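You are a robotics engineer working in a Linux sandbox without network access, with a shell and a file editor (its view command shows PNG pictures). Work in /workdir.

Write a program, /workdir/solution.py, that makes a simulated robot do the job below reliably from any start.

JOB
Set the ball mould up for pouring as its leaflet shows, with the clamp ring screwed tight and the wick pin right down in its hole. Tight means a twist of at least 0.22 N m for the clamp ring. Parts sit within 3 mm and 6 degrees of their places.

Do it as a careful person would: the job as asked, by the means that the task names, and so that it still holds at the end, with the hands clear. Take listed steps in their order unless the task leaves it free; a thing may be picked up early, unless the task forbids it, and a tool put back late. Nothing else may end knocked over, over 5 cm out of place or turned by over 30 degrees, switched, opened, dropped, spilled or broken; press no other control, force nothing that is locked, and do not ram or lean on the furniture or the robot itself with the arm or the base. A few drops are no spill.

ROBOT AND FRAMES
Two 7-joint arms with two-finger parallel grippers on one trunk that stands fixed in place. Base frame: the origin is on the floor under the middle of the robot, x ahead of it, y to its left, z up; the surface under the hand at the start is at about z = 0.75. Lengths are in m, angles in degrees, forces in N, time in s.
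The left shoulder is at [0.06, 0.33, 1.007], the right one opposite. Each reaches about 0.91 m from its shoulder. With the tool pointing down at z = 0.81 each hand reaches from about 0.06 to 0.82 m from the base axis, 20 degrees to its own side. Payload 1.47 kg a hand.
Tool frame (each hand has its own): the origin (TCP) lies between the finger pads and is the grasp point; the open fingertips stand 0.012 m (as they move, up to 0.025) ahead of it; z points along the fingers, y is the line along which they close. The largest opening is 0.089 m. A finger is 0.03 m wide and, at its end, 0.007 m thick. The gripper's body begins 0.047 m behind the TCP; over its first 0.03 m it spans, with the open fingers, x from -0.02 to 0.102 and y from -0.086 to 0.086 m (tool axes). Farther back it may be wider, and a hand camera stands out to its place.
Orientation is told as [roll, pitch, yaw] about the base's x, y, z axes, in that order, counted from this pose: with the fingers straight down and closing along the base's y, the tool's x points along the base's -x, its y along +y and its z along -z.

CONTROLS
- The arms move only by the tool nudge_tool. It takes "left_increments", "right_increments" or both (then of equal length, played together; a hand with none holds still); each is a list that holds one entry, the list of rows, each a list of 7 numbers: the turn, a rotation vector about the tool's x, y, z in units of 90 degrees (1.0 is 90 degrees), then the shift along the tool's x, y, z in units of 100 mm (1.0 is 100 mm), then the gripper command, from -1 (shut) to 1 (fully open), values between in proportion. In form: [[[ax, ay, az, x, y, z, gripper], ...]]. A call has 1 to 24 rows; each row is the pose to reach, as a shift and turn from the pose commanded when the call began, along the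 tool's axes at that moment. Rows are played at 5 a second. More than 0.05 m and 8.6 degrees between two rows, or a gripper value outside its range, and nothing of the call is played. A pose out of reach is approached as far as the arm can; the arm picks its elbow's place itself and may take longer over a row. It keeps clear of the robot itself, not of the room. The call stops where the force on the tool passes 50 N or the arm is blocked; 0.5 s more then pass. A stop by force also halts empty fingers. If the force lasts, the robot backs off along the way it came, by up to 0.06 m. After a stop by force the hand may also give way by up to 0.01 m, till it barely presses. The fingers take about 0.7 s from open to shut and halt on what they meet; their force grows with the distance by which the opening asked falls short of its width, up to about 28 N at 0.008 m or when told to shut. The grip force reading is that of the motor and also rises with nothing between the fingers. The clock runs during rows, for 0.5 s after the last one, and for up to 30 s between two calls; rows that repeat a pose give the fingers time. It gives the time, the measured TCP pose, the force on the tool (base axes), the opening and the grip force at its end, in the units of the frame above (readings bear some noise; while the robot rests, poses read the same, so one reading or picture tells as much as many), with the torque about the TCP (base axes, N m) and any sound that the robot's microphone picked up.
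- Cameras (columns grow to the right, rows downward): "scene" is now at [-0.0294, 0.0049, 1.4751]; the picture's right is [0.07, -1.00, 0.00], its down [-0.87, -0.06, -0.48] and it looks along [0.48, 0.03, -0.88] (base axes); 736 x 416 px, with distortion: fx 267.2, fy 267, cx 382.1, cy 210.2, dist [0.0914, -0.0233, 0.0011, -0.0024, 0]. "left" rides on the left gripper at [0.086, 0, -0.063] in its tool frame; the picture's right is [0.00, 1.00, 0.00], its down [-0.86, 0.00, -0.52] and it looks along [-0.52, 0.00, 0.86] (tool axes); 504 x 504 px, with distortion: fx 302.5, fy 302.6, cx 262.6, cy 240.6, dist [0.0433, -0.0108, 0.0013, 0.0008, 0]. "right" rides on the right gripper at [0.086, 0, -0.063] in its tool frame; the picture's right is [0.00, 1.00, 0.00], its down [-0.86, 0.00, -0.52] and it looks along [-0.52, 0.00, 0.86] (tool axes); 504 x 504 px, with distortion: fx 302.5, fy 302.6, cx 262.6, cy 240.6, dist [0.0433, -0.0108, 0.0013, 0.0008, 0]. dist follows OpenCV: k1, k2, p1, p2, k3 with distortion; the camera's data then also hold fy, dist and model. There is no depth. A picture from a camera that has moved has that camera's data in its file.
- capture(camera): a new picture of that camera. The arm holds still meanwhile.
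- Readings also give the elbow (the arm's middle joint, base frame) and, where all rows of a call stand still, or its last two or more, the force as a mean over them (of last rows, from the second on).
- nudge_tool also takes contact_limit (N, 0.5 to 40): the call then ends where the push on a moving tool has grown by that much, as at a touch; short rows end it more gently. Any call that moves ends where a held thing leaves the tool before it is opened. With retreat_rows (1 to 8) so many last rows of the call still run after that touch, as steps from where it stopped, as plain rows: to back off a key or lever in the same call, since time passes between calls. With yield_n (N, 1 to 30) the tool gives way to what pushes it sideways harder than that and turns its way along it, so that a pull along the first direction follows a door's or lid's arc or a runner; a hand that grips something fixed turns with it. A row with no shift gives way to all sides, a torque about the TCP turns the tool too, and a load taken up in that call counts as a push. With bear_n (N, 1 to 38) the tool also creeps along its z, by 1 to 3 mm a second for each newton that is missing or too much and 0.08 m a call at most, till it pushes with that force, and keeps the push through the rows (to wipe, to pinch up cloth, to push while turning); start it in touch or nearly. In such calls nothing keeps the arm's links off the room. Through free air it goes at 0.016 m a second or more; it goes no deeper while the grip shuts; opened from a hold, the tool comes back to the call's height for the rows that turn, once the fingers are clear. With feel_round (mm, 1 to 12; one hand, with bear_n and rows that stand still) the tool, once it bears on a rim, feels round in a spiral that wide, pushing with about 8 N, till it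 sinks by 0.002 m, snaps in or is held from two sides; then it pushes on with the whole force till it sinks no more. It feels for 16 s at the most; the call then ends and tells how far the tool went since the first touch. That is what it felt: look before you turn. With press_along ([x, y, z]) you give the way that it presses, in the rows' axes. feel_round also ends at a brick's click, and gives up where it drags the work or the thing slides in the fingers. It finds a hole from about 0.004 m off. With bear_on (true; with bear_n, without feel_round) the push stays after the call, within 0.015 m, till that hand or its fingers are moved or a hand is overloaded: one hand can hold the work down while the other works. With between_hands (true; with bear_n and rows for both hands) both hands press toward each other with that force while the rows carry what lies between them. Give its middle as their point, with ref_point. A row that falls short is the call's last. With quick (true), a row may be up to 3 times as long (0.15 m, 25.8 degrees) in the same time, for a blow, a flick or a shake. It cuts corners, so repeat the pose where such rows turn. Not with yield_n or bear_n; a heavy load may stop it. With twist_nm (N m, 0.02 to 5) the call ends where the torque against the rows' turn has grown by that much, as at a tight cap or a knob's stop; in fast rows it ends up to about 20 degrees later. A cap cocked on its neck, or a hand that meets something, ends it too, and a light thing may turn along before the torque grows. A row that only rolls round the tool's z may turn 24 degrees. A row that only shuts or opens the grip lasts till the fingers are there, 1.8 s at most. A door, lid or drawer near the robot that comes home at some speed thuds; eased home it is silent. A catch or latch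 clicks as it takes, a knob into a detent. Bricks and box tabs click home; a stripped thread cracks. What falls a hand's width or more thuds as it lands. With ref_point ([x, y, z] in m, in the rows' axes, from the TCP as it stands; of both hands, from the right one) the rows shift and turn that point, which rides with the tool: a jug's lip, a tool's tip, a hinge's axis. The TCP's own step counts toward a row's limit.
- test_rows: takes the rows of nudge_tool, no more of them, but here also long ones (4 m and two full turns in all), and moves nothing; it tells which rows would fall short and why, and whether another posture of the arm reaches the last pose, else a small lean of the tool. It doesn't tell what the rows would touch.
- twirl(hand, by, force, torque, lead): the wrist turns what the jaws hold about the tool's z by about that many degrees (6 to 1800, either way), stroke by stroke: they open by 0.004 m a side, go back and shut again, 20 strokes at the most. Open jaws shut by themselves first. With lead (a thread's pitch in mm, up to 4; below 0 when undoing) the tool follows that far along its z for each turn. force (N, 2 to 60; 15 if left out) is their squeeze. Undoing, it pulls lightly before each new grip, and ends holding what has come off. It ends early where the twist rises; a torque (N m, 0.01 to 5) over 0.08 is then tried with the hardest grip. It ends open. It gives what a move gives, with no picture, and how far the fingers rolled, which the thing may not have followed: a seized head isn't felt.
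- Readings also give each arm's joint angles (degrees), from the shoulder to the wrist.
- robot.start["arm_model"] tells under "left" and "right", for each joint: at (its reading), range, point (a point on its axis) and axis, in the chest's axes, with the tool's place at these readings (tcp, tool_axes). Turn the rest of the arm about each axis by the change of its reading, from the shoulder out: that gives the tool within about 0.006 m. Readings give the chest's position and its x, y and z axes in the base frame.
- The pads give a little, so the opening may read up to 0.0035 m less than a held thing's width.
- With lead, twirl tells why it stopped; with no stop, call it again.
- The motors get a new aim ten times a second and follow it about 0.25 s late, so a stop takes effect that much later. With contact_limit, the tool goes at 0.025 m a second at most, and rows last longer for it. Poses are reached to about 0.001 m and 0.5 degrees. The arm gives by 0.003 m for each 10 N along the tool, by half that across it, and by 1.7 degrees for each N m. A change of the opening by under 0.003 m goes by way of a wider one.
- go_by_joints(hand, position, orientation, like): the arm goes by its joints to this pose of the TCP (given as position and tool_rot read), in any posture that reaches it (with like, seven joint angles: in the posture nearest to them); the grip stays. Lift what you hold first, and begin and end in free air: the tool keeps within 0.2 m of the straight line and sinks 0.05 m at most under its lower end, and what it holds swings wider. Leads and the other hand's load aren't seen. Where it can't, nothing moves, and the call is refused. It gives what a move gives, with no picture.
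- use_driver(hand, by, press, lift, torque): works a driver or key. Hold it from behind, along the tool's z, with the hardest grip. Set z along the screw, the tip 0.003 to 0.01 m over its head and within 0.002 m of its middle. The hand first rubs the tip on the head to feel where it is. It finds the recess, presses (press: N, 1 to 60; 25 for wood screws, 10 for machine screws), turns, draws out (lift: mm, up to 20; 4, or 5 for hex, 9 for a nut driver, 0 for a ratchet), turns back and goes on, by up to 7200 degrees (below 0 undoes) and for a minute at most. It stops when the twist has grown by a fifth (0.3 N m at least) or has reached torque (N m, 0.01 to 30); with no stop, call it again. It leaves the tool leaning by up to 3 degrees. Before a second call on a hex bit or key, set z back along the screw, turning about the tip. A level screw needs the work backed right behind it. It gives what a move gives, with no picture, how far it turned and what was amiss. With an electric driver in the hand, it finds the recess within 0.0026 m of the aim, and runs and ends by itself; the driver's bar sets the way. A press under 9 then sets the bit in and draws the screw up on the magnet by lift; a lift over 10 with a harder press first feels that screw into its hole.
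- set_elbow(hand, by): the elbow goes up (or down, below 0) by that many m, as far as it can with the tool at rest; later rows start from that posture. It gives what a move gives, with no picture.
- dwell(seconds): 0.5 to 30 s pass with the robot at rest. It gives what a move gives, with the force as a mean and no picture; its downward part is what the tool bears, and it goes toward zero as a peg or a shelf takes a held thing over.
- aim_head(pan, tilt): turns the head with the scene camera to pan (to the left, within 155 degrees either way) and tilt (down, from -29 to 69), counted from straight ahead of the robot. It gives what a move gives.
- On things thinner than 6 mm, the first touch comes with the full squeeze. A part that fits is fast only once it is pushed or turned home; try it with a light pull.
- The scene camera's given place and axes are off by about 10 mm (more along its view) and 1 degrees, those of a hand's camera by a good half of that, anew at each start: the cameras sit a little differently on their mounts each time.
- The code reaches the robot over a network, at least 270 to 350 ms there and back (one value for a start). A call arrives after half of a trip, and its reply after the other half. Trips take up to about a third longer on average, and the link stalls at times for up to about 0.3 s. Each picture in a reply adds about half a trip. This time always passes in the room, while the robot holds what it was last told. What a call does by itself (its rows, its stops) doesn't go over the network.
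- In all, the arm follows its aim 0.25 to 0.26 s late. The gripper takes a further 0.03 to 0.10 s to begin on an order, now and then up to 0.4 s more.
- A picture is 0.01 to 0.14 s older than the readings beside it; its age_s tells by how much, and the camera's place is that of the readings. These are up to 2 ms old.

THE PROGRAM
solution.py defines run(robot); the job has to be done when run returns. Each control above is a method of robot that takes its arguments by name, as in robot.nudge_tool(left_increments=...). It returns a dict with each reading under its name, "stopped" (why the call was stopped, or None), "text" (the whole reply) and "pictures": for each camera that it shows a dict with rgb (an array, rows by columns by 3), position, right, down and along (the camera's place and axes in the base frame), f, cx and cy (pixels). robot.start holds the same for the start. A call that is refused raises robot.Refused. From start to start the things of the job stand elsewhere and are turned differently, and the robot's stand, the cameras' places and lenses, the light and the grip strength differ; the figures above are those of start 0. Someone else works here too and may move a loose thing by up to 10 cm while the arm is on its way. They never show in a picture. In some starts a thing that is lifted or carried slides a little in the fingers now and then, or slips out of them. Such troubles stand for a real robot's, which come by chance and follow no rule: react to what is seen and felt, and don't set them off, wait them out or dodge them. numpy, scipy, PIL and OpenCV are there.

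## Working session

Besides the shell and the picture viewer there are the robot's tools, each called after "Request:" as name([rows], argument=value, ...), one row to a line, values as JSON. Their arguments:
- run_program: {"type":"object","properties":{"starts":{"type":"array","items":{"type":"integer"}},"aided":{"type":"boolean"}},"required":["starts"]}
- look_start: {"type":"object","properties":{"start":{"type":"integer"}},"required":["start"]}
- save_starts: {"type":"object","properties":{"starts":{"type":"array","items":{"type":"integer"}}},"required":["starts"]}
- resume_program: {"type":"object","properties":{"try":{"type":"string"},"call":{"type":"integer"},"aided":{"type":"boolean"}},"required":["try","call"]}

Start 0 reads:
time_s: 0.0
left_position: [0.4375, 0.1516, 1.0202]
left_tool_rot: [0.0, 0.0, 0.0]
left_contact_force: [-0.5, -0.3, 0.6]
left_wrist_torque: [-0.03, 0.02, -0.04]
left_gripper_width: 0.0889
left_grasp_force: 0.0
left_joint angles: [39.9, -12.0, -13.3, 120.5, -2.9, 71.2, -152.2]
left_elbow: [0.0596, 0.3446, 1.3036]
right_position: [0.3707, -0.1258, 1.107]
right_tool_rot: [0.0, 0.0, 0.0]
right_contact_force: [0.1, 0.4, 0.0]
right_wrist_torque: [-0.03, -0.01, 0.02]
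right_gripper_width: 0.0887
right_grasp_force: 0.0
right_joint angles: [58.5, -21.7, -19.9, 114.0, -7.2, 86.6, -139.6]
right_elbow: [0.0426, -0.3926, 1.2966]
chest position: [0.0001, -0.0001, 1.0071]
chest axes: [[1.0, 0.0004, 0.0], [-0.0004, 1.0, 0.0], [0.0, 0.0, 1.0]]
head pan, tilt: [3.8, 61.1]
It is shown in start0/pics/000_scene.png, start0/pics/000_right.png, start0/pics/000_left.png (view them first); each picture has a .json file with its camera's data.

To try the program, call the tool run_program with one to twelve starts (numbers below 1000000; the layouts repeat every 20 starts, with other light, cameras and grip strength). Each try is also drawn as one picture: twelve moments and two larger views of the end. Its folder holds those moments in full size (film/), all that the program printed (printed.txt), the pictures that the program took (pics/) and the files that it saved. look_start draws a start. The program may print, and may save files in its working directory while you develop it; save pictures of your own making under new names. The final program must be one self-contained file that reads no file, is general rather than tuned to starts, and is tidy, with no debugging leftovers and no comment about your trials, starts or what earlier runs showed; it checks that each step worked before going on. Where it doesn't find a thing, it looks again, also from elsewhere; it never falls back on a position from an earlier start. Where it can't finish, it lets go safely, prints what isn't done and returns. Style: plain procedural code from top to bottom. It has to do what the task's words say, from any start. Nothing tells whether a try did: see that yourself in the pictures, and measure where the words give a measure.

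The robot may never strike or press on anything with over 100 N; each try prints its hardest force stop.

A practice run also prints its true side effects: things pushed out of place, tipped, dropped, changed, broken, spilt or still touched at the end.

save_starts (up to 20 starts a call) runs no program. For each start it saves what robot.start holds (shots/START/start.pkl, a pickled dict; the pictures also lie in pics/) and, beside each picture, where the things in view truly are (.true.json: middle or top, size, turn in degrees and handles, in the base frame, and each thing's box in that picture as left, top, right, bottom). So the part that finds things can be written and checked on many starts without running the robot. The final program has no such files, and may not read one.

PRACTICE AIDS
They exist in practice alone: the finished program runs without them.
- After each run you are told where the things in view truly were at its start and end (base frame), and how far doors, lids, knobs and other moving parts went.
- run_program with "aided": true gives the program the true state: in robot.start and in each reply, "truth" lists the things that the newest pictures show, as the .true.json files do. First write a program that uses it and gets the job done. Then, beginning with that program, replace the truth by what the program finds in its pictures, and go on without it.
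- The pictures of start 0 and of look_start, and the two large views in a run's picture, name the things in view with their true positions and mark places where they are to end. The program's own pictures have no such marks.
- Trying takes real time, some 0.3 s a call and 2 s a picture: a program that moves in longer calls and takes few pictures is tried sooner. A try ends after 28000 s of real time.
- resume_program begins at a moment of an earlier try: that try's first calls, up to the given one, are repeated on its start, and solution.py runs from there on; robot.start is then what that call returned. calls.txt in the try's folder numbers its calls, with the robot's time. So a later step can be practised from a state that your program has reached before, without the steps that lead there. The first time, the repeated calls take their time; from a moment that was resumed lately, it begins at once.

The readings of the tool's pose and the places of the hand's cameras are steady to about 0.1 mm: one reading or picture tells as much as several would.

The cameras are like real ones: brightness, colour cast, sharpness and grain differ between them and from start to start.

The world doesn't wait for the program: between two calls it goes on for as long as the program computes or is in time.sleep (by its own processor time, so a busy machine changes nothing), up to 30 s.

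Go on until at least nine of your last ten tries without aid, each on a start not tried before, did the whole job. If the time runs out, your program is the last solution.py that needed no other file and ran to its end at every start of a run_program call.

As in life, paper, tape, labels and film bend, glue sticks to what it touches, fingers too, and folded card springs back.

```bash
cd /workdir; ls -laR . | head -50; cat start0/pics/*.json
```

```text
.:
total 16
drwxr-xr-x  4 agent agent 4096 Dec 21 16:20 .
drwxr-xr-x 22 root  root  4096 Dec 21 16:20 ..
drwxr-xr-x  2 agent agent 4096 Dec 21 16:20 pics
drwxr-xr-x  3 agent agent 4096 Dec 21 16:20 start0

./pics:
total 8
drwxr-xr-x 2 agent agent 4096 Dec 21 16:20 .
drwxr-xr-x 4 agent agent 4096 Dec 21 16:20 ..

./start0:
total 12
drwxr-xr-x 3 agent agent 4096 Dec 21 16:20 .
drwxr-xr-x 4 agent agent 4096 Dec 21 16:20 ..
drwxr-xr-x 2 agent agent 4096 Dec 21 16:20 pics

./start0/pics:
total 1040
drwxr-xr-x 2 agent agent   4096 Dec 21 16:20 .
drwxr-xr-x 3 agent agent   4096 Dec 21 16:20 ..
-rw-r--r-- 1 agent agent    274 Jan  1  1970 000_left.json
-rw-r--r-- 1 agent agent 325399 Jan  1  1970 000_left.png
-rw-r--r-- 1 agent agent    271 Jan  1  1970 000_right.json
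-rw-r--r-- 1 agent agent 305900 Jan  1  1970 000_right.png
-rw-r--r-- 1 agent agent    277 Jan  1  1970 000_scene.json
-rw-r--r-- 1 agent agent 407629 Jan  1  1970 000_scene.png
{"position": [0.3503, 0.1511, 1.0828], "right": [-0.0001, 1.0, -0.0002], "down": [0.8552, 0.0002, 0.5182], "along": [0.5182, -0.0001, -0.8552], "f": 302.5, "cx": 262.6, "cy": 240.6, "fy": 302.6, "dist": [0.0433, -0.0108, 0.0013, 0.0008, 0], "model": "radial", "age_s": 0.03}{"position": [0.2852, -0.126, 1.1699], "right": [0.0, 1.0, -0.0004], "down": [0.8553, 0.0002, 0.5182], "along": [0.5182, -0.0004, -0.8553], "f": 302.5, "cx": 262.6, "cy": 240.6, "fy": 302.6, "dist": [0.0433, -0.0108, 0.0013, 0.0008, 0], "model": "radial", "age_s": 0.024}{"position": [-0.0294, 0.0049, 1.4751], "right": [0.0669, -0.9978, 0.0], "down": [-0.8734, -0.0585, -0.4835], "along": [0.4824, 0.0323, -0.8753], "f": 267.2, "cx": 382.1, "cy": 210.2, "fy": 267.0, "dist": [0.0914, -0.0233, 0.0011, -0.0024, 0], "model": "radial", "age_s": 0.05}
```

View /workdir/start0/pics/000_scene.png

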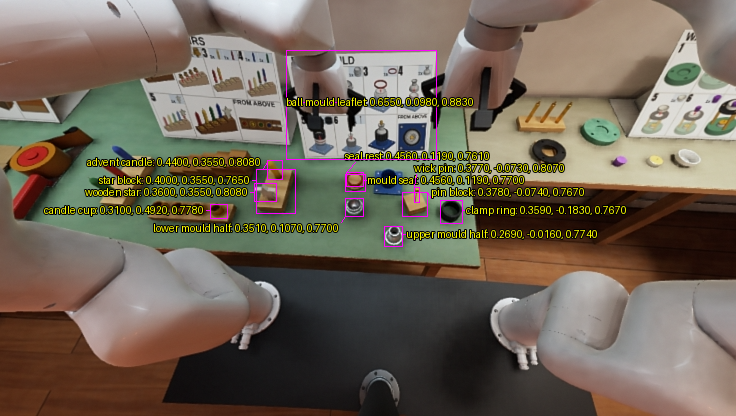

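View /workdir/start0/pics/000_right.png

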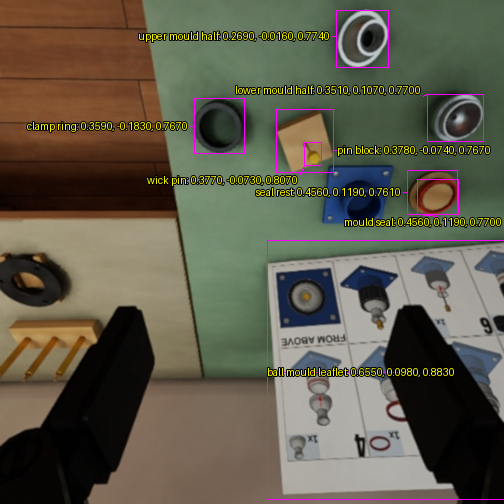

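View /workdir/start0/pics/000_left.png

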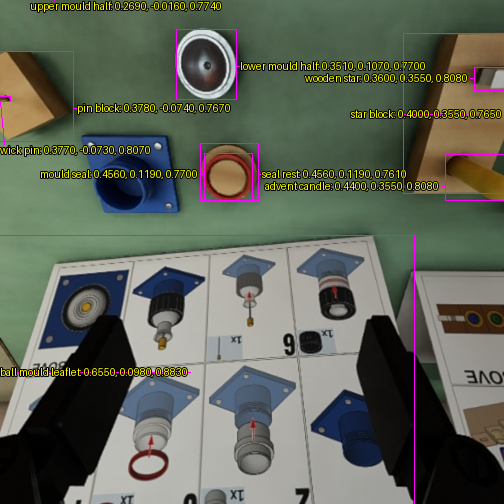

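Request:
save_starts(starts=[0,1,2,3,4,5,6,7,8,9,10,11,12,13,14,15,16,17,18,19])

```text
shots/0: start.pkl, pics/000_scene.true.json, pics/000_right.true.json, pics/000_left.true.json
shots/1: start.pkl, pics/000_scene.true.json, pics/000_right.true.json, pics/000_left.true.json
shots/2: start.pkl, pics/000_scene.true.json, pics/000_right.true.json, pics/000_left.true.json
shots/3: start.pkl, pics/000_scene.true.json, pics/000_right.true.json, pics/000_left.true.json
shots/4: start.pkl, pics/000_scene.true.json, pics/000_right.true.json, pics/000_left.true.json
shots/5: start.pkl, pics/000_scene.true.json, pics/000_right.true.json, pics/000_left.true.json
shots/6: start.pkl, pics/000_scene.true.json, pics/000_right.true.json, pics/000_left.true.json
shots/7: start.pkl, pics/000_scene.true.json, pics/000_right.true.json, pics/000_left.true.json
shots/8: start.pkl, pics/000_scene.true.json, pics/000_right.true.json, pics/000_left.true.json
shots/9: start.pkl, pics/000_scene.true.json, pics/000_right.true.json, pics/000_left.true.json
shots/10: start.pkl, pics/000_scene.true.json, pics/000_right.true.json, pics/000_left.true.json
shots/11: start.pkl, pics/000_scene.true.json, pics/000_right.true.json, pics/000_left.true.json
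shots/12: start.pkl, pics/000_scene.true.json, pics/000_right.true.json, pics/000_left.true.json
shots/13: start.pkl, pics/000_scene.true.json, pics/000_right.true.json, pics/000_left.true.json
shots/14: start.pkl, pics/000_scene.true.json, pics/000_right.true.json, pics/000_left.true.json
shots/15: start.pkl, pics/000_scene.true.json, pics/000_right.true.json, pics/000_left.true.json
shots/16: start.pkl, pics/000_scene.true.json, pics/000_right.true.json, pics/000_left.true.json
shots/17: start.pkl, pics/000_scene.true.json, pics/000_right.true.json, pics/000_left.true.json
shots/18: start.pkl, pics/000_scene.true.json, pics/000_right.true.json, pics/000_left.true.json
shots/19: start.pkl, pics/000_scene.true.json, pics/000_right.true.json, pics/000_left.true.json
```

```bash
cd /workdir; ls -R shots | head -40; nproc; free -g; python3 -V; python3 -c "import cv2,scipy,numpy;print(cv2.__version__,scipy.__version__,numpy.__version__)"; pip list 2>/dev/null
```

```text
shots:
0
1
10
11
12
13
14
15
16
17
18
19
2
3
4
5
6
7
8
9

shots/0:
pics
start.pkl

shots/0/pics:
000_left.json
000_left.png
000_left.true.json
000_right.json
000_right.png
000_right.true.json
000_scene.json
000_scene.png
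000_scene.true.json

shots/1:
pics
start.pkl
2
               total        used        free      shared  buff/cache   available
Mem:               3           0           3           0           0           3
Swap:              0           0           0
Python 3.13.15
4.12.0 1.16.1 2.3.5
```

```bash
cd /workdir; cat shots/0/pics/000_scene.true.json; echo; cat shots/0/pics/000_left.true.json; echo; python3 -c "
import pickle
d=pickle.load(open('shots/0/start.pkl','rb'))
for k,v in d.items():
    if k=='pictures':
        for c,p in v.items(): print(c,{a:(b if a!='rgb' else b.shape) for a,b in p.items()})
    else: print(k,v)
"
```

```text
{"time_s": 0.0, "things": [{"name": "lower mould half", "centre": [0.351, 0.107, 0.77], "size": [0.052, 0.052, 0.041], "yaw": 159.0, "tilt": 0, "foot_top_z": [0.75, 0.791], "box": [345, 198, 363, 216]}, {"name": "upper mould half", "centre": [0.269, -0.016, 0.774], "size": [0.052, 0.052, 0.048], "yaw": -138.0, "tilt": 0, "foot_top_z": [0.75, 0.798], "box": [384, 226, 402, 246]}, {"name": "mould seal", "centre": [0.456, 0.119, 0.77], "size": [0.052, 0.052, 0.005], "yaw": 80.0, "tilt": 0, "foot_top_z": [0.768, 0.773], "box": [346, 172, 363, 186]}, {"name": "wick pin", "centre": [0.377, -0.073, 0.807], "size": [0.012, 0.012, 0.098], "yaw": 112.0, "tilt": 1, "foot_top_z": [0.758, 0.856], "box": [414, 187, 419, 202]}, {"name": "clamp ring", "centre": [0.359, -0.183, 0.767], "size": [0.06, 0.06, 0.035], "yaw": -33.0, "tilt": 0, "foot_top_z": [0.75, 0.785], "box": [440, 200, 462, 223]}, {"name": "seal rest", "centre": [0.456, 0.119, 0.761], "size": [0.064, 0.064, 0.022], "yaw": 80.0, "tilt": 0, "foot_top_z": [0.75, 0.771], "box": [345, 174, 365, 191]}, {"name": "ball mould leaflet", "centre": [0.655, 0.098, 0.883], "size": [0.42, 0.193, 0.265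], "yaw": -84.0, "tilt": 0, "foot_top_z": [0.75, 1.015], "box": [286, 50, 436, 159]}, {"name": "advent candle", "centre": [0.44, 0.355, 0.808], "size": [0.02, 0.02, 0.1], "yaw": 90.0, "tilt": 0, "foot_top_z": [0.758, 0.858], "box": [267, 160, 282, 179]}, {"name": "wooden star", "centre": [0.36, 0.355, 0.808], "size": [0.057, 0.012, 0.088], "yaw": -90.0, "tilt": 0, "foot_top_z": [0.764, 0.852], "box": [254, 183, 276, 201]}, {"name": "star block", "centre": [0.4, 0.355, 0.765], "size": [0.072, 0.14, 0.03], "yaw": -90.0, "tilt": 0, "foot_top_z": [0.75, 0.78], "box": [256, 169, 295, 213]}, {"name": "pin block", "centre": [0.378, -0.074, 0.767], "size": [0.056, 0.056, 0.034], "yaw": -68.0, "tilt": 0, "foot_top_z": [0.75, 0.784], "box": [402, 192, 427, 216]}, {"name": "candle cup", "centre": [0.31, 0.492, 0.778], "size": [0.038, 0.038, 0.036], "yaw": 90.0, "tilt": 0, "foot_top_z": [0.76, 0.796], "box": [210, 204, 227, 218]}]}
{"time_s": 0.0, "things": [{"name": "lower mould half", "centre": [0.351, 0.107, 0.77], "size": [0.052, 0.052, 0.041], "yaw": 159.0, "tilt": 0, "foot_top_z": [0.75, 0.791], "box": [176, 29, 236, 99]}, {"name": "upper mould half", "centre": [0.269, -0.016, 0.774], "size": [0.052, 0.052, 0.048], "yaw": -138.0, "tilt": 0, "foot_top_z": [0.75, 0.798], "box": [30, -25, 79, -12]}, {"name": "mould seal", "centre": [0.456, 0.119, 0.77], "size": [0.052, 0.052, 0.005], "yaw": 80.0, "tilt": 0, "foot_top_z": [0.768, 0.773], "box": [204, 153, 252, 201]}, {"name": "wick pin", "centre": [0.377, -0.073, 0.807], "size": [0.012, 0.012, 0.098], "yaw": 112.0, "tilt": 1, "foot_top_z": [0.758, 0.856], "box": [-2, 96, 10, 101]}, {"name": "clamp ring", "centre": [0.359, -0.183, 0.767], "size": [0.06, 0.06, 0.035], "yaw": -33.0, "tilt": 0, "foot_top_z": [0.75, 0.785]}, {"name": "seal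 rest", "centre": [0.456, 0.119, 0.761], "size": [0.064, 0.064, 0.022], "yaw": 80.0, "tilt": 0, "foot_top_z": [0.75, 0.771], "box": [200, 143, 258, 200]}, {"name": "ball mould leaflet", "centre": [0.655, 0.098, 0.883], "size": [0.42, 0.193, 0.265], "yaw": -84.0, "tilt": 0, "foot_top_z": [0.75, 1.015], "box": [-3, 235, 414, 509]}, {"name": "advent candle", "centre": [0.44, 0.355, 0.808], "size": [0.02, 0.02, 0.1], "yaw": 90.0, "tilt": 0, "foot_top_z": [0.758, 0.858], "box": [445, 154, 519, 200]}, {"name": "wooden star", "centre": [0.36, 0.355, 0.808], "size": [0.057, 0.012, 0.088], "yaw": -90.0, "tilt": 0, "foot_top_z": [0.764, 0.852], "box": [474, 67, 529, 90]}, {"name": "star block", "centre": [0.4, 0.355, 0.765], "size": [0.072, 0.14, 0.03], "yaw": -90.0, "tilt": 0, "foot_top_z": [0.75, 0.78], "box": [403, 33, 529, 193]}, {"name": "pin block", "centre": [0.378, -0.074, 0.767], "size": [0.056, 0.056, 0.034], "yaw": -68.0, "tilt": 0, "foot_top_z": [0.75, 0.784], "box": [-3, 51, 73, 141]}, {"name": "candle cup", "centre": [0.31, 0.492, 0.778], "size": [0.038, 0.038, 0.036], "yaw": 90.0, "tilt": 0, "foot_top_z": [0.76, 0.796]}]}
stopped None
text time_s: 0.0
left_position: [0.4375, 0.1516, 1.0202]
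left_tool_rot: [0.0, 0.0, 0.0]
left_contact_force: [-0.5, -0.3, 0.6]
left_wrist_torque: [-0.03, 0.02, -0.04]
left_gripper_width: 0.0889
left_grasp_force: 0.0
left_joint angles: [39.9, -12.0, -13.3, 120.5, -2.9, 71.2, -152.2]
left_elbow: [0.0596, 0.3446, 1.3036]
right_position: [0.3707, -0.1258, 1.107]
right_tool_rot: [0.0, 0.0, 0.0]
right_contact_force: [0.1, 0.4, 0.0]
right_wrist_torque: [-0.03, -0.01, 0.02]
right_gripper_width: 0.0887
right_grasp_force: 0.0
right_joint angles: [58.5, -21.7, -19.9, 114.0, -7.2, 86.6, -139.6]
right_elbow: [0.0426, -0.3926, 1.2966]
chest position: [0.0001, -0.0001, 1.0071]
chest axes: [[1.0, 0.0004, 0.0], [-0.0004, 1.0, 0.0], [0.0, 0.0, 1.0]]
head pan, tilt: [3.8, 61.1]
time_s 0.0
left_position [0.4375, 0.1516, 1.0202]
left_tool_rot [0.0, 0.0, 0.0]
left_contact_force [-0.5, -0.3, 0.6]
left_wrist_torque [-0.03, 0.02, -0.04]
left_gripper_width 0.0889
left_grasp_force 0.0
left_joint angles [39.9, -12.0, -13.3, 120.5, -2.9, 71.2, -152.2]
left_elbow [0.0596, 0.3446, 1.3036]
right_position [0.3707, -0.1258, 1.107]
right_tool_rot [0.0, 0.0, 0.0]
right_contact_force [0.1, 0.4, 0.0]
right_wrist_torque [-0.03, -0.01, 0.02]
right_gripper_width 0.0887
right_grasp_force 0.0
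right_joint angles [58.5, -21.7, -19.9, 114.0, -7.2, 86.6, -139.6]
right_elbow [0.0426, -0.3926, 1.2966]
chest position [0.0001, -0.0001, 1.0071]
chest axes [[1.0, 0.0004, 0.0], [-0.0004, 1.0, 0.0], [0.0, 0.0, 1.0]]
head pan, tilt [3.8, 61.1]
scene {'position': array([-0.0294,  0.0049,  1.4751]), 'right': array([ 0.0669, -0.9978,  0.    ]), 'down': array([-0.8734, -0.0585, -0.4835]), 'along': array([ 0.4824,  0.0323, -0.8753]), 'f': 267.2, 'cx': 382.1, 'cy': 210.2, 'fy': 267.0, 'dist': array([ 0.0914, -0.0233,  0.0011, -0.0024,  0.    ]), 'model': 'radial', 'age_s': 0.05, 'rgb': (416, 736, 3)}
right {'position': array([ 0.2852, -0.126 ,  1.1699]), 'right': array([ 0.e+00,  1.e+00, -4.e-04]), 'down': array([8.553e-01, 2.000e-04, 5.182e-01]), 'along': array([ 5.182e-01, -4.000e-04, -8.553e-01]), 'f': 302.5, 'cx': 262.6, 'cy': 240.6, 'fy': 302.6, 'dist': array([ 0.0433, -0.0108,  0.0013,  0.0008,  0.    ]), 'model': 'radial', 'age_s': 0.024, 'rgb': (504, 504, 3)}
left {'position': array([0.3503, 0.1511, 1.0828]), 'right': array([-1.e-04,  1.e+00, -2.e-04]), 'down': array([8.552e-01, 2.000e-04, 5.182e-01]), 'along': array([ 5.182e-01, -1.000e-04, -8.552e-01]), 'f': 302.5, 'cx': 262.6, 'cy': 240.6, 'fy': 302.6, 'dist': array([ 0.0433, -0.0108,  0.0013,  0.0008,  0.    ]), 'model': 'radial', 'age_s': 0.03, 'rgb': (504, 504, 3)}
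arm_model {'left': {'at': [39.88, -11.97, -13.29, 120.5, -2.88, 71.18, -152.17], 'range': [[-175.0, 175.0], [-116.0, 118.0], [-175.0, 175.0], [-3.0, 181.0], [-175.0, 175.0], [-95.0, 178.0], [-175.0, 175.0]], 'point': [[0.06, 0.33, 0.0], [0.06, 0.33, 0.0], [0.0134, 0.369, 0.2866], [0.0595, 0.3462, 0.2972], [0.3701, 0.1868, 0.26], [0.3701, 0.1868, 0.26], [0.4374, 0.1513, 0.163]], 'axis': [[0.0, 0.0, -1.0], [0.6412, 0.7674, 0.0], [0.1591, -0.133, -0.9783], [0.4515, 0.891, -0.0477], [-0.8373, 0.4415, 0.3226], [0.4664, 0.8846, 0.0], [0.0001, 0.0, 1.0]], 'slides': [False, False, False, False, False, False, False], 'tcp': [0.4374, 0.1513, 0.0132], 'tool_axes': [[-1.0, -0.0005, 0.0001], [-0.0005, 1.0, 0.0], [-0.0001, 0.0, -1.0]]}, 'right': {'at': [58.51, -21.67, -19.86, 113.95, -7.22, 86.57, -139.63], 'range': [[-175.0, 175.0], [-116.0, 118.0], [-175.0, 175.0], [-3.0, 181.0], [-175.0, 175.0], [-95.0, 178.0], [-175.0, 175.0]], 'point': [[0.06, -0.33, 0.0], [0.06, -0.33, 0.0], [0.0035, -0.4223, 0.2723], [0.0427, -0.3925, 0.2905], [0.3129, -0.1753, 0.3468], [0.3129, -0.1753, 0.3468], [0.3708, -0.1261, 0.2498]], 'axis': [[0.0, 0.0, 1.0], [-0.8528, 0.5223, 0.0], [-0.1929, -0.3149, 0.9293], [-0.6372, 0.7605, 0.1254], [0.7602, 0.6469, -0.0599], [-0.648, 0.7616, -0.0001], [0.0001, -0.0001, -1.0]], 'slides': [False, False, False, False, False, False, False], 'tcp': [0.3708, -0.1261, 0.1], 'tool_axes': [[-1.0, -0.0004, -0.0001], [-0.0004, 1.0, -0.0001], [0.0001, -0.0001, -1.0]]}}
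```

```bash
cd /workdir; mkdir -p v; python3 -c "
from PIL import Image
import numpy as np
for g in range(0,20,6):
    W=Image.new('RGB',(736*2,416*3))
    for i in range(g,min(g+6,20)):
        W.paste(Image.open(f'shots/{i}/pics/000_scene.png'),(736*((i-g)%2),416*((i-g)//2)))
    W.save(f'v/scenes{g}.png')
"
```

```text
(no output)
```

View /workdir/v/scenes0.png

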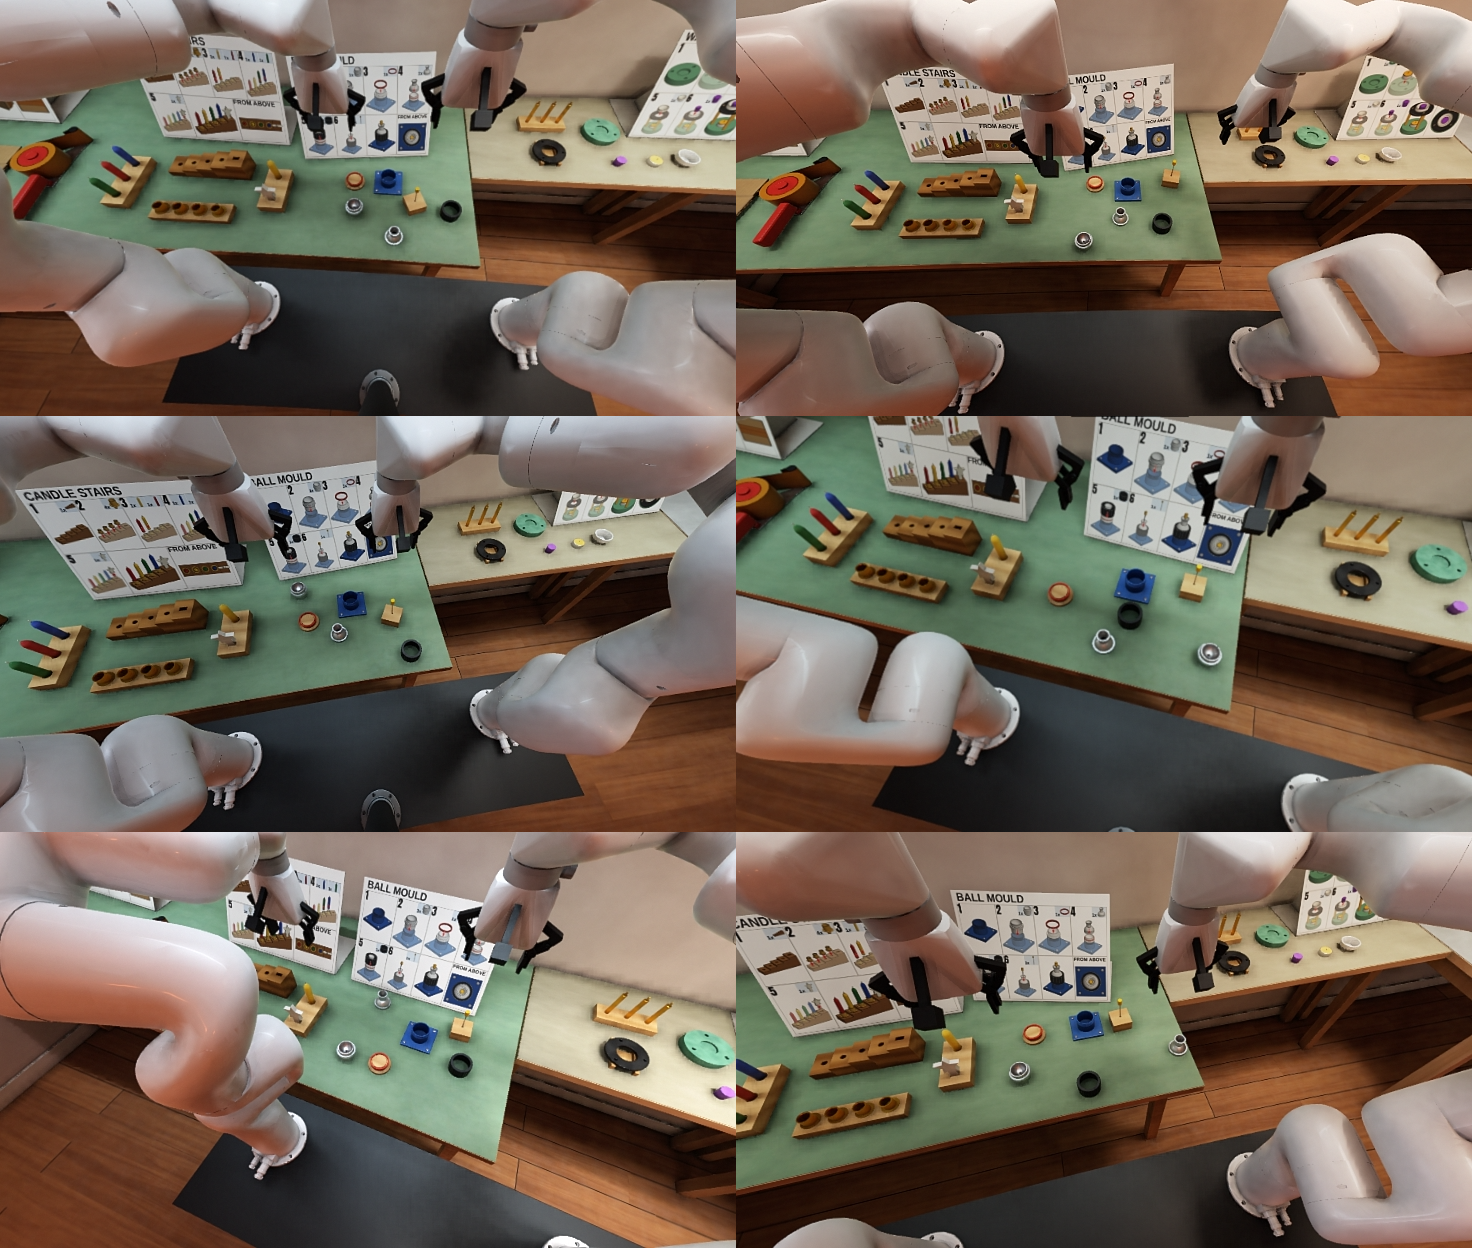

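```bash
cd /workdir; python3 -c "
import json,pickle
for i in range(20):
    T={}
    for c in ['scene','left','right']:
        for t in json.load(open(f'shots/{i}/pics/000_{c}.true.json'))['things']: T[t['name']]=t
    d=pickle.load(open(f'shots/{i}/start.pkl','rb'))
    print(i,d['left_position'],d['right_position'],d['head pan, tilt'],d['left_tool_rot'],d['right_tool_rot'])
    print('   ',' | '.join(f\"{n[:5]}{n.split()[-1][:4]} {T[n]['centre']} {T[n]['size']}\" for n in ['lower mould half','upper mould half','mould seal','wick pin','clamp ring'] if n in T))
    print('   ',[ (n,t['centre']) for n,t in T.items() if n not in ['lower mould half','upper mould half','mould seal','wick pin','clamp ring','seal rest','pin block']])
"
```

```text
0 [0.4375, 0.1516, 1.0202] [0.3707, -0.1258, 1.107] [3.8, 61.1] [0.0, 0.0, 0.0] [0.0, 0.0, 0.0]
    lowerhalf [0.351, 0.107, 0.77] [0.052, 0.052, 0.041] | upperhalf [0.269, -0.016, 0.774] [0.052, 0.052, 0.048] | mouldseal [0.456, 0.119, 0.77] [0.052, 0.052, 0.005] | wick pin [0.377, -0.073, 0.807] [0.012, 0.012, 0.098] | clampring [0.359, -0.183, 0.767] [0.06, 0.06, 0.035]
    [('ball mould leaflet', [0.655, 0.098, 0.883]), ('advent candle', [0.44, 0.355, 0.808]), ('wooden star', [0.36, 0.355, 0.808]), ('star block', [0.4, 0.355, 0.765]), ('candle cup', [0.31, 0.492, 0.778])]
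1 [0.3758, 0.1101, 1.0716] [0.5174, -0.3245, 1.0186] [0.2, 55.3] [0.0, 0.0, 0.0] [0.0, 0.0, 0.0]
    lowerhalf [0.352, 0.097, 0.77] [0.052, 0.052, 0.041] | upperhalf [0.443, -0.013, 0.774] [0.052, 0.052, 0.048] | mouldseal [0.587, 0.074, 0.77] [0.052, 0.052, 0.005] | wick pin [0.6, -0.192, 0.807] [0.012, 0.012, 0.098] | clampring [0.415, -0.143, 0.767] [0.06, 0.06, 0.035]
    [('wooden star', [0.46, 0.305, 0.808]), ('advent candle', [0.54, 0.305, 0.808]), ('star block', [0.5, 0.305, 0.765]), ('dish ring', [0.71, -0.57, 0.768]), ('ring rest', [0.71, -0.57, 0.757]), ('candle cup', [0.41, 0.442, 0.778])]
2 [0.4265, 0.1786, 1.0496] [0.4478, -0.1164, 1.0097] [-10.2, 59.8] [0.0, -0.1, 0.0] [0.0, 0.0, 0.0]
    lowerhalf [0.528, 0.172, 0.77] [0.052, 0.052, 0.041] | upperhalf [0.354, 0.058, 0.774] [0.052, 0.052, 0.048] | mouldseal [0.413, 0.149, 0.77] [0.052, 0.052, 0.005] | wick pin [0.387, -0.112, 0.807] [0.012, 0.012, 0.098] | clampring [0.26, -0.146, 0.767] [0.06, 0.06, 0.035]
    [('advent candle', [0.44, 0.355, 0.808]), ('wooden star', [0.36, 0.355, 0.808]), ('star block', [0.4, 0.355, 0.765]), ('ball mould leaflet', [0.711, 0.04, 0.883]), ('candle cup', [0.31, 0.492, 0.778])]
3 [0.3748, 0.2715, 1.0775] [0.3877, -0.0554, 1.091] [15.8, 61.3] [0.0, 0.0, 0.1] [0.0, 0.0, 0.0]
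    lowerhalf [0.306, -0.096, 0.77] [0.052, 0.052, 0.041] | upperhalf [0.281, 0.143, 0.774] [0.052, 0.052, 0.048] | mouldseal [0.383, 0.286, 0.77] [0.052, 0.052, 0.005] | wick pin [0.481, -0.032, 0.807] [0.012, 0.012, 0.098] | clampring [0.362, 0.1, 0.767] [0.06, 0.06, 0.035]
    [('wooden star', [0.36, 0.455, 0.808]), ('advent candle', [0.44, 0.455, 0.808]), ('star block', [0.4, 0.455, 0.765]), ('ball mould leaflet', [0.671, 0.073, 0.883]), ('candle cup', [0.31, 0.592, 0.778])]
4 [0.4484, 0.4578, 1.0184] [0.4629, -0.0007, 1.0869] [22.1, 56.8] [0.0, 0.0, 0.0] [0.0, 0.0, 0.0]
    lowerhalf [0.326, 0.282, 0.77] [0.052, 0.052, 0.041] | upperhalf [0.54, 0.261, 0.774] [0.052, 0.052, 0.048] | mouldseal [0.332, 0.184, 0.77] [0.052, 0.052, 0.005] | wick pin [0.521, 0.004, 0.807] [0.012, 0.012, 0.098] | clampring [0.405, -0.023, 0.767] [0.06, 0.06, 0.035]
    [('advent candle', [0.44, 0.455, 0.808]), ('wooden star', [0.36, 0.455, 0.808]), ('star block', [0.4, 0.455, 0.765]), ('stepped holder', [0.47, 0.67, 0.786]), ('candle cup', [0.31, 0.644, 0.778]), ('cup block', [0.31, 0.67, 0.761]), ('candle stairs leaflet', [0.688, 0.67, 0.883]), ('ball mould leaflet', [0.692, 0.189, 0.883])]
5 [0.3579, 0.1588, 1.1058] [0.4053, -0.2229, 1.0392] [-12.1, 56.2] [0.0, 0.0, 0.0] [0.0, 0.0, 0.0]
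    lowerhalf [0.431, 0.151, 0.77] [0.052, 0.052, 0.041] | upperhalf [0.425, -0.277, 0.774] [0.052, 0.052, 0.048] | mouldseal [0.559, 0.111, 0.77] [0.052, 0.052, 0.005] | wick pin [0.548, -0.139, 0.807] [0.012, 0.012, 0.098] | clampring [0.361, -0.016, 0.767] [0.06, 0.06, 0.035]
    [('wooden star', [0.46, 0.305, 0.808]), ('advent candle', [0.54, 0.305, 0.808]), ('star block', [0.5, 0.305, 0.765]), ('candle cup', [0.41, 0.442, 0.778])]
6 [0.4227, 0.1886, 1.0861] [0.4271, -0.1786, 1.0501] [-3.2, 51.2] [0.0, 0.0, 0.0] [0.0, 0.0, 0.0]
    lowerhalf [0.513, -0.04, 0.77] [0.052, 0.052, 0.041] | upperhalf [0.501, 0.063, 0.774] [0.052, 0.052, 0.048] | mouldseal [0.636, 0.126, 0.77] [0.052, 0.052, 0.005] | wick pin [0.582, -0.111, 0.807] [0.012, 0.012, 0.098] | clampring [0.461, -0.145, 0.767] [0.06, 0.06, 0.035]
    [('dish ring', [0.382, -0.481, 0.768]), ('ring rest', [0.382, -0.481, 0.757]), ('warmer leg', [0.509, -0.538, 0.81])]
7 [0.3776, 0.1041, 1.0875] [0.4659, -0.3145, 1.0235] [-2.2, 57.3] [0.0, 0.0, 0.0] [0.0, 0.0, 0.0]
    lowerhalf [0.357, -0.022, 0.77] [0.052, 0.052, 0.041] | upperhalf [0.414, 0.114, 0.774] [0.052, 0.052, 0.048] | mouldseal [0.504, 0.076, 0.77] [0.052, 0.052, 0.005] | wick pin [0.501, -0.189, 0.807] [0.012, 0.012, 0.098] | clampring [0.334, -0.203, 0.767] [0.06, 0.06, 0.035]
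    [('wooden star', [0.41, 0.305, 0.808]), ('advent candle', [0.49, 0.305, 0.808]), ('star block', [0.45, 0.305, 0.765]), ('dish ring', [0.66, -0.57, 0.768]), ('ring rest', [0.66, -0.57, 0.757]), ('ball mould leaflet', [0.726, 0.036, 0.883])]
8 [0.3471, 0.1811, 1.1059] [0.4906, -0.1128, 1.0034] [12.4, 54.7] [0.0, 0.0, 0.0] [0.0, 0.0, 0.0]
    lowerhalf [0.634, 0.26, 0.77] [0.052, 0.052, 0.041] | upperhalf [0.472, -0.049, 0.774] [0.052, 0.052, 0.048] | mouldseal [0.405, 0.127, 0.77] [0.052, 0.052, 0.005] | wick pin [0.62, 0.022, 0.807] [0.012, 0.012, 0.098] | clampring [0.355, 0.032, 0.767] [0.06, 0.06, 0.035]
    [('wooden star', [0.46, 0.455, 0.808]), ('ball mould leaflet', [0.815, 0.12, 0.883]), ('dish ring', [0.71, -0.42, 0.768])]
9 [0.37, 0.1287, 1.1055] [0.3844, -0.2577, 1.0571] [3.4, 60.3] [0.0, 0.0, 0.0] [0.0, 0.0, 0.0]
    lowerhalf [0.351, -0.023, 0.77] [0.052, 0.052, 0.041] | upperhalf [0.576, -0.166, 0.774] [0.052, 0.052, 0.048] | mouldseal [0.341, 0.094, 0.77] [0.052, 0.052, 0.005] | wick pin [0.482, -0.116, 0.807] [0.012, 0.012, 0.098] | clampring [0.304, -0.171, 0.767] [0.06, 0.06, 0.035]
    [('wooden star', [0.36, 0.355, 0.808]), ('advent candle', [0.44, 0.355, 0.808]), ('ball mould leaflet', [0.653, 0.106, 0.883]), ('star block', [0.4, 0.355, 0.765])]
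10 [0.4496, 0.1105, 1.0446] [0.4064, -0.2216, 1.0392] [-6.6, 56.0] [0.0, 0.0, 0.0] [0.0, 0.0, 0.0]
    lowerhalf [0.449, 0.045, 0.77] [0.052, 0.052, 0.041] | upperhalf [0.492, -0.05, 0.774] [0.052, 0.052, 0.048] | mouldseal [0.711, 0.058, 0.77] [0.052, 0.052, 0.005] | wick pin [0.416, -0.141, 0.807] [0.012, 0.012, 0.098] | clampring [0.315, -0.063, 0.767] [0.06, 0.06, 0.035]
    [('wooden star', [0.753, 0.244, 0.808]), ('dish ring', [0.311, -0.552, 0.768]), ('advent candle', [0.81, 0.187, 0.808]), ('ring rest', [0.311, -0.552, 0.757]), ('star block', [0.781, 0.216, 0.765])]
11 [0.4208, 0.1926, 1.0372] [0.3698, -0.1291, 1.0806] [-5.8, 60.2] [0.0, 0.0, 0.0] [0.0, 0.0, 0.0]
    lowerhalf [0.527, 0.046, 0.77] [0.052, 0.052, 0.041] | upperhalf [0.354, 0.119, 0.774] [0.052, 0.052, 0.048] | mouldseal [0.506, 0.135, 0.77] [0.052, 0.052, 0.005] | wick pin [0.426, -0.124, 0.807] [0.012, 0.012, 0.098] | clampring [0.303, -0.017, 0.767] [0.06, 0.06, 0.035]
    [('advent candle', [0.44, 0.355, 0.808]), ('wooden star', [0.36, 0.355, 0.808]), ('star block', [0.4, 0.355, 0.765]), ('ball mould leaflet', [0.734, 0.032, 0.883]), ('candle cup', [0.31, 0.492, 0.778]), ('stepped holder', [0.47, 0.57, 0.786])]
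12 [0.4661, 0.2682, 1.0262] [0.3826, -0.0843, 1.0926] [9.9, 56.2] [0.0, 0.0, 0.0] [0.0, 0.0, 0.0]
    lowerhalf [0.446, 0.204, 0.77] [0.052, 0.052, 0.041] | upperhalf [0.407, 0.087, 0.774] [0.052, 0.052, 0.048] | mouldseal [0.559, 0.207, 0.77] [0.052, 0.052, 0.005] | wick pin [0.473, -0.067, 0.807] [0.012, 0.012, 0.098] | clampring [0.378, -0.049, 0.767] [0.06, 0.06, 0.035]
    [('wooden star', [0.46, 0.405, 0.808]), ('advent candle', [0.54, 0.405, 0.808]), ('star block', [0.5, 0.405, 0.765]), ('candle cup', [0.41, 0.594, 0.778]), ('stepped holder', [0.57, 0.62, 0.786]), ('ball mould leaflet', [0.78, 0.034, 0.883]), ('cup block', [0.41, 0.62, 0.761])]
13 [0.4004, 0.2323, 1.0644] [0.4464, -0.1227, 1.0124] [12.0, 57.7] [0.0, -0.1, 0.1] [0.0, 0.0, 0.0]
    lowerhalf [0.499, 0.241, 0.77] [0.052, 0.052, 0.041] | upperhalf [0.447, 0.013, 0.774] [0.052, 0.052, 0.048] | mouldseal [0.516, 0.142, 0.77] [0.052, 0.052, 0.005] | wick pin [0.544, -0.161, 0.807] [0.012, 0.012, 0.098] | clampring [0.4, -0.108, 0.767] [0.06, 0.06, 0.035]
    [('wooden star', [0.46, 0.355, 0.808]), ('advent candle', [0.54, 0.355, 0.808]), ('star block', [0.5, 0.355, 0.765]), ('candle cup', [0.41, 0.544, 0.778]), ('ball mould leaflet', [0.775, 0.107, 0.883])]
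14 [0.3782, 0.1012, 1.105] [0.4064, -0.2216, 1.0317] [-14.3, 57.0] [0.0, 0.0, 0.0] [0.0, -0.1, 0.0]
    lowerhalf [0.589, 0.121, 0.77] [0.052, 0.052, 0.041] | upperhalf [0.434, -0.154, 0.774] [0.052, 0.052, 0.048] | mouldseal [0.439, 0.093, 0.77] [0.052, 0.052, 0.005] | wick pin [0.522, -0.152, 0.807] [0.012, 0.012, 0.098] | clampring [0.453, -0.252, 0.767] [0.06, 0.06, 0.035]
    [('wooden star', [0.41, 0.305, 0.808]), ('advent candle', [0.49, 0.305, 0.808]), ('star block', [0.45, 0.305, 0.765])]
15 [0.56, 0.3527, 1.0264] [0.3872, -0.0594, 1.1119] [17.9, 61.8] [0.0, -0.1, 0.1] [0.0, 0.0, 0.0]
    lowerhalf [0.326, 0.185, 0.77] [0.052, 0.052, 0.041] | upperhalf [0.342, 0.022, 0.774] [0.052, 0.052, 0.048] | mouldseal [0.454, 0.258, 0.77] [0.052, 0.052, 0.005] | wick pin [0.428, -0.056, 0.807] [0.012, 0.012, 0.098] | clampring [0.314, -0.073, 0.767] [0.06, 0.06, 0.035]
    [('advent candle', [0.44, 0.405, 0.808]), ('wooden star', [0.36, 0.405, 0.808]), ('star block', [0.4, 0.405, 0.765]), ('ball mould leaflet', [0.704, 0.132, 0.883]), ('candle stairs leaflet', [0.689, 0.62, 0.883]), ('stepped holder', [0.47, 0.62, 0.786]), ('candle cup', [0.31, 0.594, 0.778])]
16 [0.5643, 0.3542, 1.0407] [0.3816, -0.0886, 1.0865] [3.0, 55.1] [0.0, -0.1, 0.1] [0.0, 0.0, 0.0]
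    lowerhalf [0.389, 0.134, 0.77] [0.052, 0.052, 0.041] | upperhalf [0.648, 0.316, 0.774] [0.052, 0.052, 0.048] | mouldseal [0.534, 0.283, 0.77] [0.052, 0.052, 0.005] | wick pin [0.603, -0.003, 0.807] [0.012, 0.012, 0.098] | clampring [0.493, -0.046, 0.767] [0.06, 0.06, 0.035]
    [('advent candle', [0.54, 0.455, 0.808]), ('wooden star', [0.46, 0.455, 0.808]), ('star block', [0.5, 0.455, 0.765]), ('candle cup', [0.41, 0.644, 0.778]), ('stepped holder', [0.57, 0.67, 0.786]), ('ball mould leaflet', [0.838, 0.093, 0.883]), ('candle stairs leaflet', [0.789, 0.67, 0.883]), ('cup block', [0.41, 0.67, 0.761])]
17 [0.4379, 0.1501, 1.0048] [0.3868, -0.254, 1.0694] [-29.5, 54.5] [0.0, 0.0, 0.0] [0.0, 0.0, 0.0]
    lowerhalf [0.455, 0.082, 0.77] [0.052, 0.052, 0.041] | upperhalf [0.384, -0.083, 0.774] [0.052, 0.052, 0.048] | mouldseal [0.57, 0.096, 0.77] [0.052, 0.052, 0.005] | wick pin [0.537, -0.148, 0.807] [0.012, 0.012, 0.098] | clampring [0.383, -0.185, 0.767] [0.06, 0.06, 0.035]
    [('wooden star', [0.46, 0.305, 0.808]), ('advent candle', [0.54, 0.305, 0.808]), ('star block', [0.5, 0.305, 0.765]), ('candle cup', [0.41, 0.494, 0.778]), ('ball mould leaflet', [0.763, -0.051, 0.883]), ('stepped holder', [0.57, 0.52, 0.786]), ('cup block', [0.41, 0.52, 0.761])]
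18 [0.4308, 0.169, 1.0043] [0.5704, -0.3343, 1.0118] [-1.7, 57.4] [0.0, 0.0, 0.0] [0.0, -0.1, -0.1]
    lowerhalf [0.346, 0.094, 0.77] [0.052, 0.052, 0.041] | upperhalf [0.388, 0.201, 0.774] [0.052, 0.052, 0.048] | mouldseal [0.396, -0.002, 0.77] [0.052, 0.052, 0.005] | wick pin [0.424, -0.1, 0.807] [0.012, 0.012, 0.098] | clampring [0.411, -0.236, 0.767] [0.06, 0.06, 0.035]
    [('wooden star', [0.41, 0.305, 0.808]), ('advent candle', [0.49, 0.305, 0.808]), ('star block', [0.45, 0.305, 0.765]), ('dish ring', [0.66, -0.57, 0.768]), ('warmer leg', [0.79, -0.57, 0.81]), ('ring rest', [0.66, -0.57, 0.757]), ('candle cup', [0.36, 0.442, 0.778]), ('ball mould leaflet', [0.759, 0.029, 0.883])]
19 [0.4049, 0.2243, 1.0352] [0.4542, -0.0899, 1.0276] [7.6, 52.0] [0.0, -0.1, 0.1] [0.0, 0.0, 0.0]
    lowerhalf [0.713, 0.18, 0.77] [0.052, 0.052, 0.041] | upperhalf [0.43, 0.073, 0.774] [0.052, 0.052, 0.048] | mouldseal [0.595, 0.271, 0.77] [0.052, 0.052, 0.005] | wick pin [0.599, 0.0, 0.807] [0.012, 0.012, 0.098] | clampring [0.414, -0.089, 0.767] [0.06, 0.06, 0.035]
    [('wooden star', [0.51, 0.455, 0.808]), ('advent candle', [0.59, 0.455, 0.808]), ('star block', [0.55, 0.455, 0.765])]
```

```bash
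cd /workdir; mkdir -p dev; cat > dev/lib0.py <<'EOF'
import numpy as np, cv2, math
from scipy.spatial.transform import Rotation as Rot
R0 = np.diag([-1.0, 1.0, -1.0])
def rot_of(rpy): return Rot.from_euler('xyz', rpy, degrees=True).as_matrix() @ R0
def rpy_of(R): return Rot.from_matrix(R @ R0).as_euler('xyz', degrees=True)
S = {}
def note(r):
    S['last'] = r
    return r
def pose(h):
    r = S['last']
    return np.array(r[h + '_position'], float), rot_of(r[h + '_tool_rot'])
def move(robot, h, p, R=None, grip=None, step=0.04, ang=8.0, hold=0, **kw):
    if grip is not None: S[h + 'grip'] = grip
    g = S.get(h + 'grip', 1.0)
    while True:
        p0, Ra = pose(h)
        Rb = Ra if R is None else R
        d = Ra.T @ (np.array(p) - p0)
        rv = Rot.from_matrix(Ra.T @ Rb).as_rotvec(degrees=True)
        n = max(1, int(math.ceil(max(np.linalg.norm(d) / step, np.linalg.norm(rv) / ang))))
        m = min(n, 24 - hold)
        rows = [list(rv * (i / n) / 90) + list(d * (i / n) * 10) + [g] for i in range(1, m + 1)]
        if m == n: rows += [rows[-1]] * hold
        r = note(robot.nudge_tool(**{h + '_increments': [rows]}, **kw))
        if m == n or r['stopped']: return r
def cam_pose(target, dist, yaw, tilt, off=0):
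    """tool pose so that the camera looks at target from dist, ray tilt deg from vertical; off = deg above the picture's centre"""
    R = Rot.from_euler('z', yaw, degrees=True).as_matrix() @ Rot.from_euler('y', -(tilt - (31.2 - off)), degrees=True).as_matrix() @ R0
    a = math.radians(31.2 - off)
    ray = R @ np.array([-math.sin(a), 0, math.cos(a)])
    c = np.array(target) - ray * dist
    return c - R @ np.array([0.086, 0, -0.063]), R
EOF
cat > dev/e1.py <<'EOF'
def run(robot):
    note(robot.start)
    print(robot.start.get('truth'))
    r = move(robot,'right',[0.3,-0.35,1.1])
    print(r['text'], list(r.keys()), list(r['pictures'].keys()))
    L=np.array([0.655,0.098,0.883])
    n=np.array([math.cos(math.radians(6)),math.sin(math.radians(6)),0]); s=np.array([-n[1],n[0],0])
    p,R=cam_pose(L+[0,0,0.0],0.36,6,60,10)
    r=move(robot,'left',p,R); print(r['text']); robot.capture(camera='left')
    for dz,dx in ((0.05,0.0),(-0.06,-0.045)):
        for dy in (0.13,0.0,-0.13):
            p,R=cam_pose(L+n*dx+s*dy+[0,0,dz],0.22,6,55,12)
            r=move(robot,'left',p,R); print(r['left_position'],p,r['stopped']); robot.capture(camera='left')
EOF
cat dev/lib0.py dev/e1.py > solution.py
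```

```text
(no output)
```

Request:
run_program(starts=[0], aided=true)

```text
start 0: the program ran to its end; ended at 20 s after 15 calls; force stops 0; side effects: none; picture: runs/002_start0/film.png
truly, at the start (base frame, m): lower mould half middle [0.351, 0.107, 0.77], turned 159.0 degrees; upper mould half middle [0.269, -0.016, 0.774], turned -138.0 degrees; mould seal middle [0.456, 0.119, 0.77], turned 80.0 degrees; wick pin middle [0.377, -0.073, 0.807], turned 112.0 degrees; clamp ring middle [0.359, -0.183, 0.767], turned -33.0 degrees; seal rest middle [0.456, 0.119, 0.761], turned 80.0 degrees; ball mould leaflet middle [0.655, 0.098, 0.883], turned -84.0 degrees; advent candle middle [0.44, 0.355, 0.808], turned 90.0 degrees; wooden star middle [0.36, 0.355, 0.808], turned -90.0 degrees; star block middle [0.4, 0.355, 0.765], turned -90.0 degrees; pin block middle [0.378, -0.074, 0.767], turned -68.0 degrees; candle cup middle [0.31, 0.492, 0.778], turned 90.0 degrees
truly, at the end (base frame, m): lower mould half middle [0.351, 0.107, 0.77], turned 159.0 degrees; upper mould half middle [0.269, -0.016, 0.774], turned -138.0 degrees; mould seal middle [0.456, 0.119, 0.77], turned 80.0 degrees; wick pin middle [0.377, -0.073, 0.807], turned 112.0 degrees; clamp ring middle [0.359, -0.183, 0.767], turned -33.0 degrees; ball mould leaflet middle [0.655, 0.098, 0.883], turned -84.0 degrees; pin block middle [0.378, -0.074, 0.767], turned -68.0 degrees; seal rest middle [0.456, 0.119, 0.761], turned 80.0 degrees; advent candle middle [0.44, 0.355, 0.808], turned 90.0 degrees
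t_position: [0.4374, 0.1514, 1.0202]
left_tool_rot: [0.0, 0.0, 0.1]
left_contact_force: [0.1, -0.6, 0.1]
left_wrist_torque: [0.03, -0.03, 0.01]
left_gripper_width: 0.0889
left_grasp_force: 0.0
left_joint angles: [39.9, -12.0, -13.3, 120.5, -2.9, 71.2, -152.1]
left_elbow: [0.0596, 0.3446, 1.3036]
right_position: [0.3011, -0.3498, 1.1007]
right_tool_rot: [0.0, 0.0, 0.1]
right_contact_force: [0.2, -0.3, -0.2]
right_wrist_torque: [0.03, -0.01, 0.01]
right_gripper_width: 0.0887
right_grasp_force: 0.0
right_joint angles: [45.9, -54.8, -26.3, 130.5, -21.6, 100.5, -154.1]
right_elbow: [-0.0732, -0.4957, 1.2154]
right joints allow a turn about the tool's z of: [360.0, -90.0]
chest position: [0.0001, -0.0001, 1.0071]
chest axes: [[1.0, 0.0, 0.0], [0.0, 1.0, 0.0], [0.0, 0.0, 1.0]]
head pan, tilt: [3.8, 61.1] ['stopped', 'text', 'time_s', 'left_position', 'left_tool_rot', 'left_contact_force', 'left_wrist_torque', 'left_gripper_width', 'left_grasp_force', 'left_joint angles', 'left_elbow', 'right_position', 'right_tool_rot', 'right_contact_force', 'right_wrist_torque', 'right_gripper_width', 'right_grasp_force', 'right_joint angles', 'right_elbow', "right joints allow a turn about the tool's z of", 'chest position', 'chest axes', 'head pan, tilt', 'truth', 'pictures'] []
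time_s: 4.6
left_position: [0.451, 0.0769, 1.0707]
left_tool_rot: [0.2, -38.6, 6.2]
left_contact_force: [-1.1, -0.6, -0.5]
left_wrist_torque: [-0.02, 0.01, 0.0]
left_gripper_width: 0.0889
left_grasp_force: 0.1
left_joint angles: [35.6, -21.3, 6.9, 132.5, -36.0, 47.4, -111.3]
left_elbow: [0.0097, 0.3584, 1.2983]
right_position: [0.3014, -0.3496, 1.1006]
right_tool_rot: [0.0, 0.0, 0.0]
right_contact_force: [0.3, -0.2, 0.4]
right_wrist_torque: [0.0, -0.04, 0.01]
right_gripper_width: 0.0887
right_grasp_force: 0.0
right_joint angles: [46.0, -54.7, -26.3, 130.5, -21.6, 100.4, -154.1]
right_elbow: [-0.0723, -0.4998, 1.2165]
left joints allow a turn about the tool's z of: [70.0, -350.0]
chest position: [0.0001, -0.0, 1.0071]
chest axes: [[1.0, 0.0, 0.0], [0.0, 1.0, -0.0001], [0.0, 0.0001, 1.0]]
head pan, tilt: [3.8, 61.1]
[0.5707, 0.22, 1.0572] [0.56820491 0.21959355 1.05839616] None
[0.5799, 0.0903, 1.0585] [0.58179361 0.0903057  1.05839616] None
[0.5969, -0.0378, 1.0573] [ 0.59538231 -0.03898215  1.05839616] None
[0.5248, 0.21, 0.9488] [0.52345143 0.21488976 0.94839616] None
[0.5378, 0.0875, 0.9472] [0.53704013 0.08560192 0.94839616] None
[0.5482, -0.0418, 0.9518] [ 0.55062883 -0.04368593  0.94839616] None
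```

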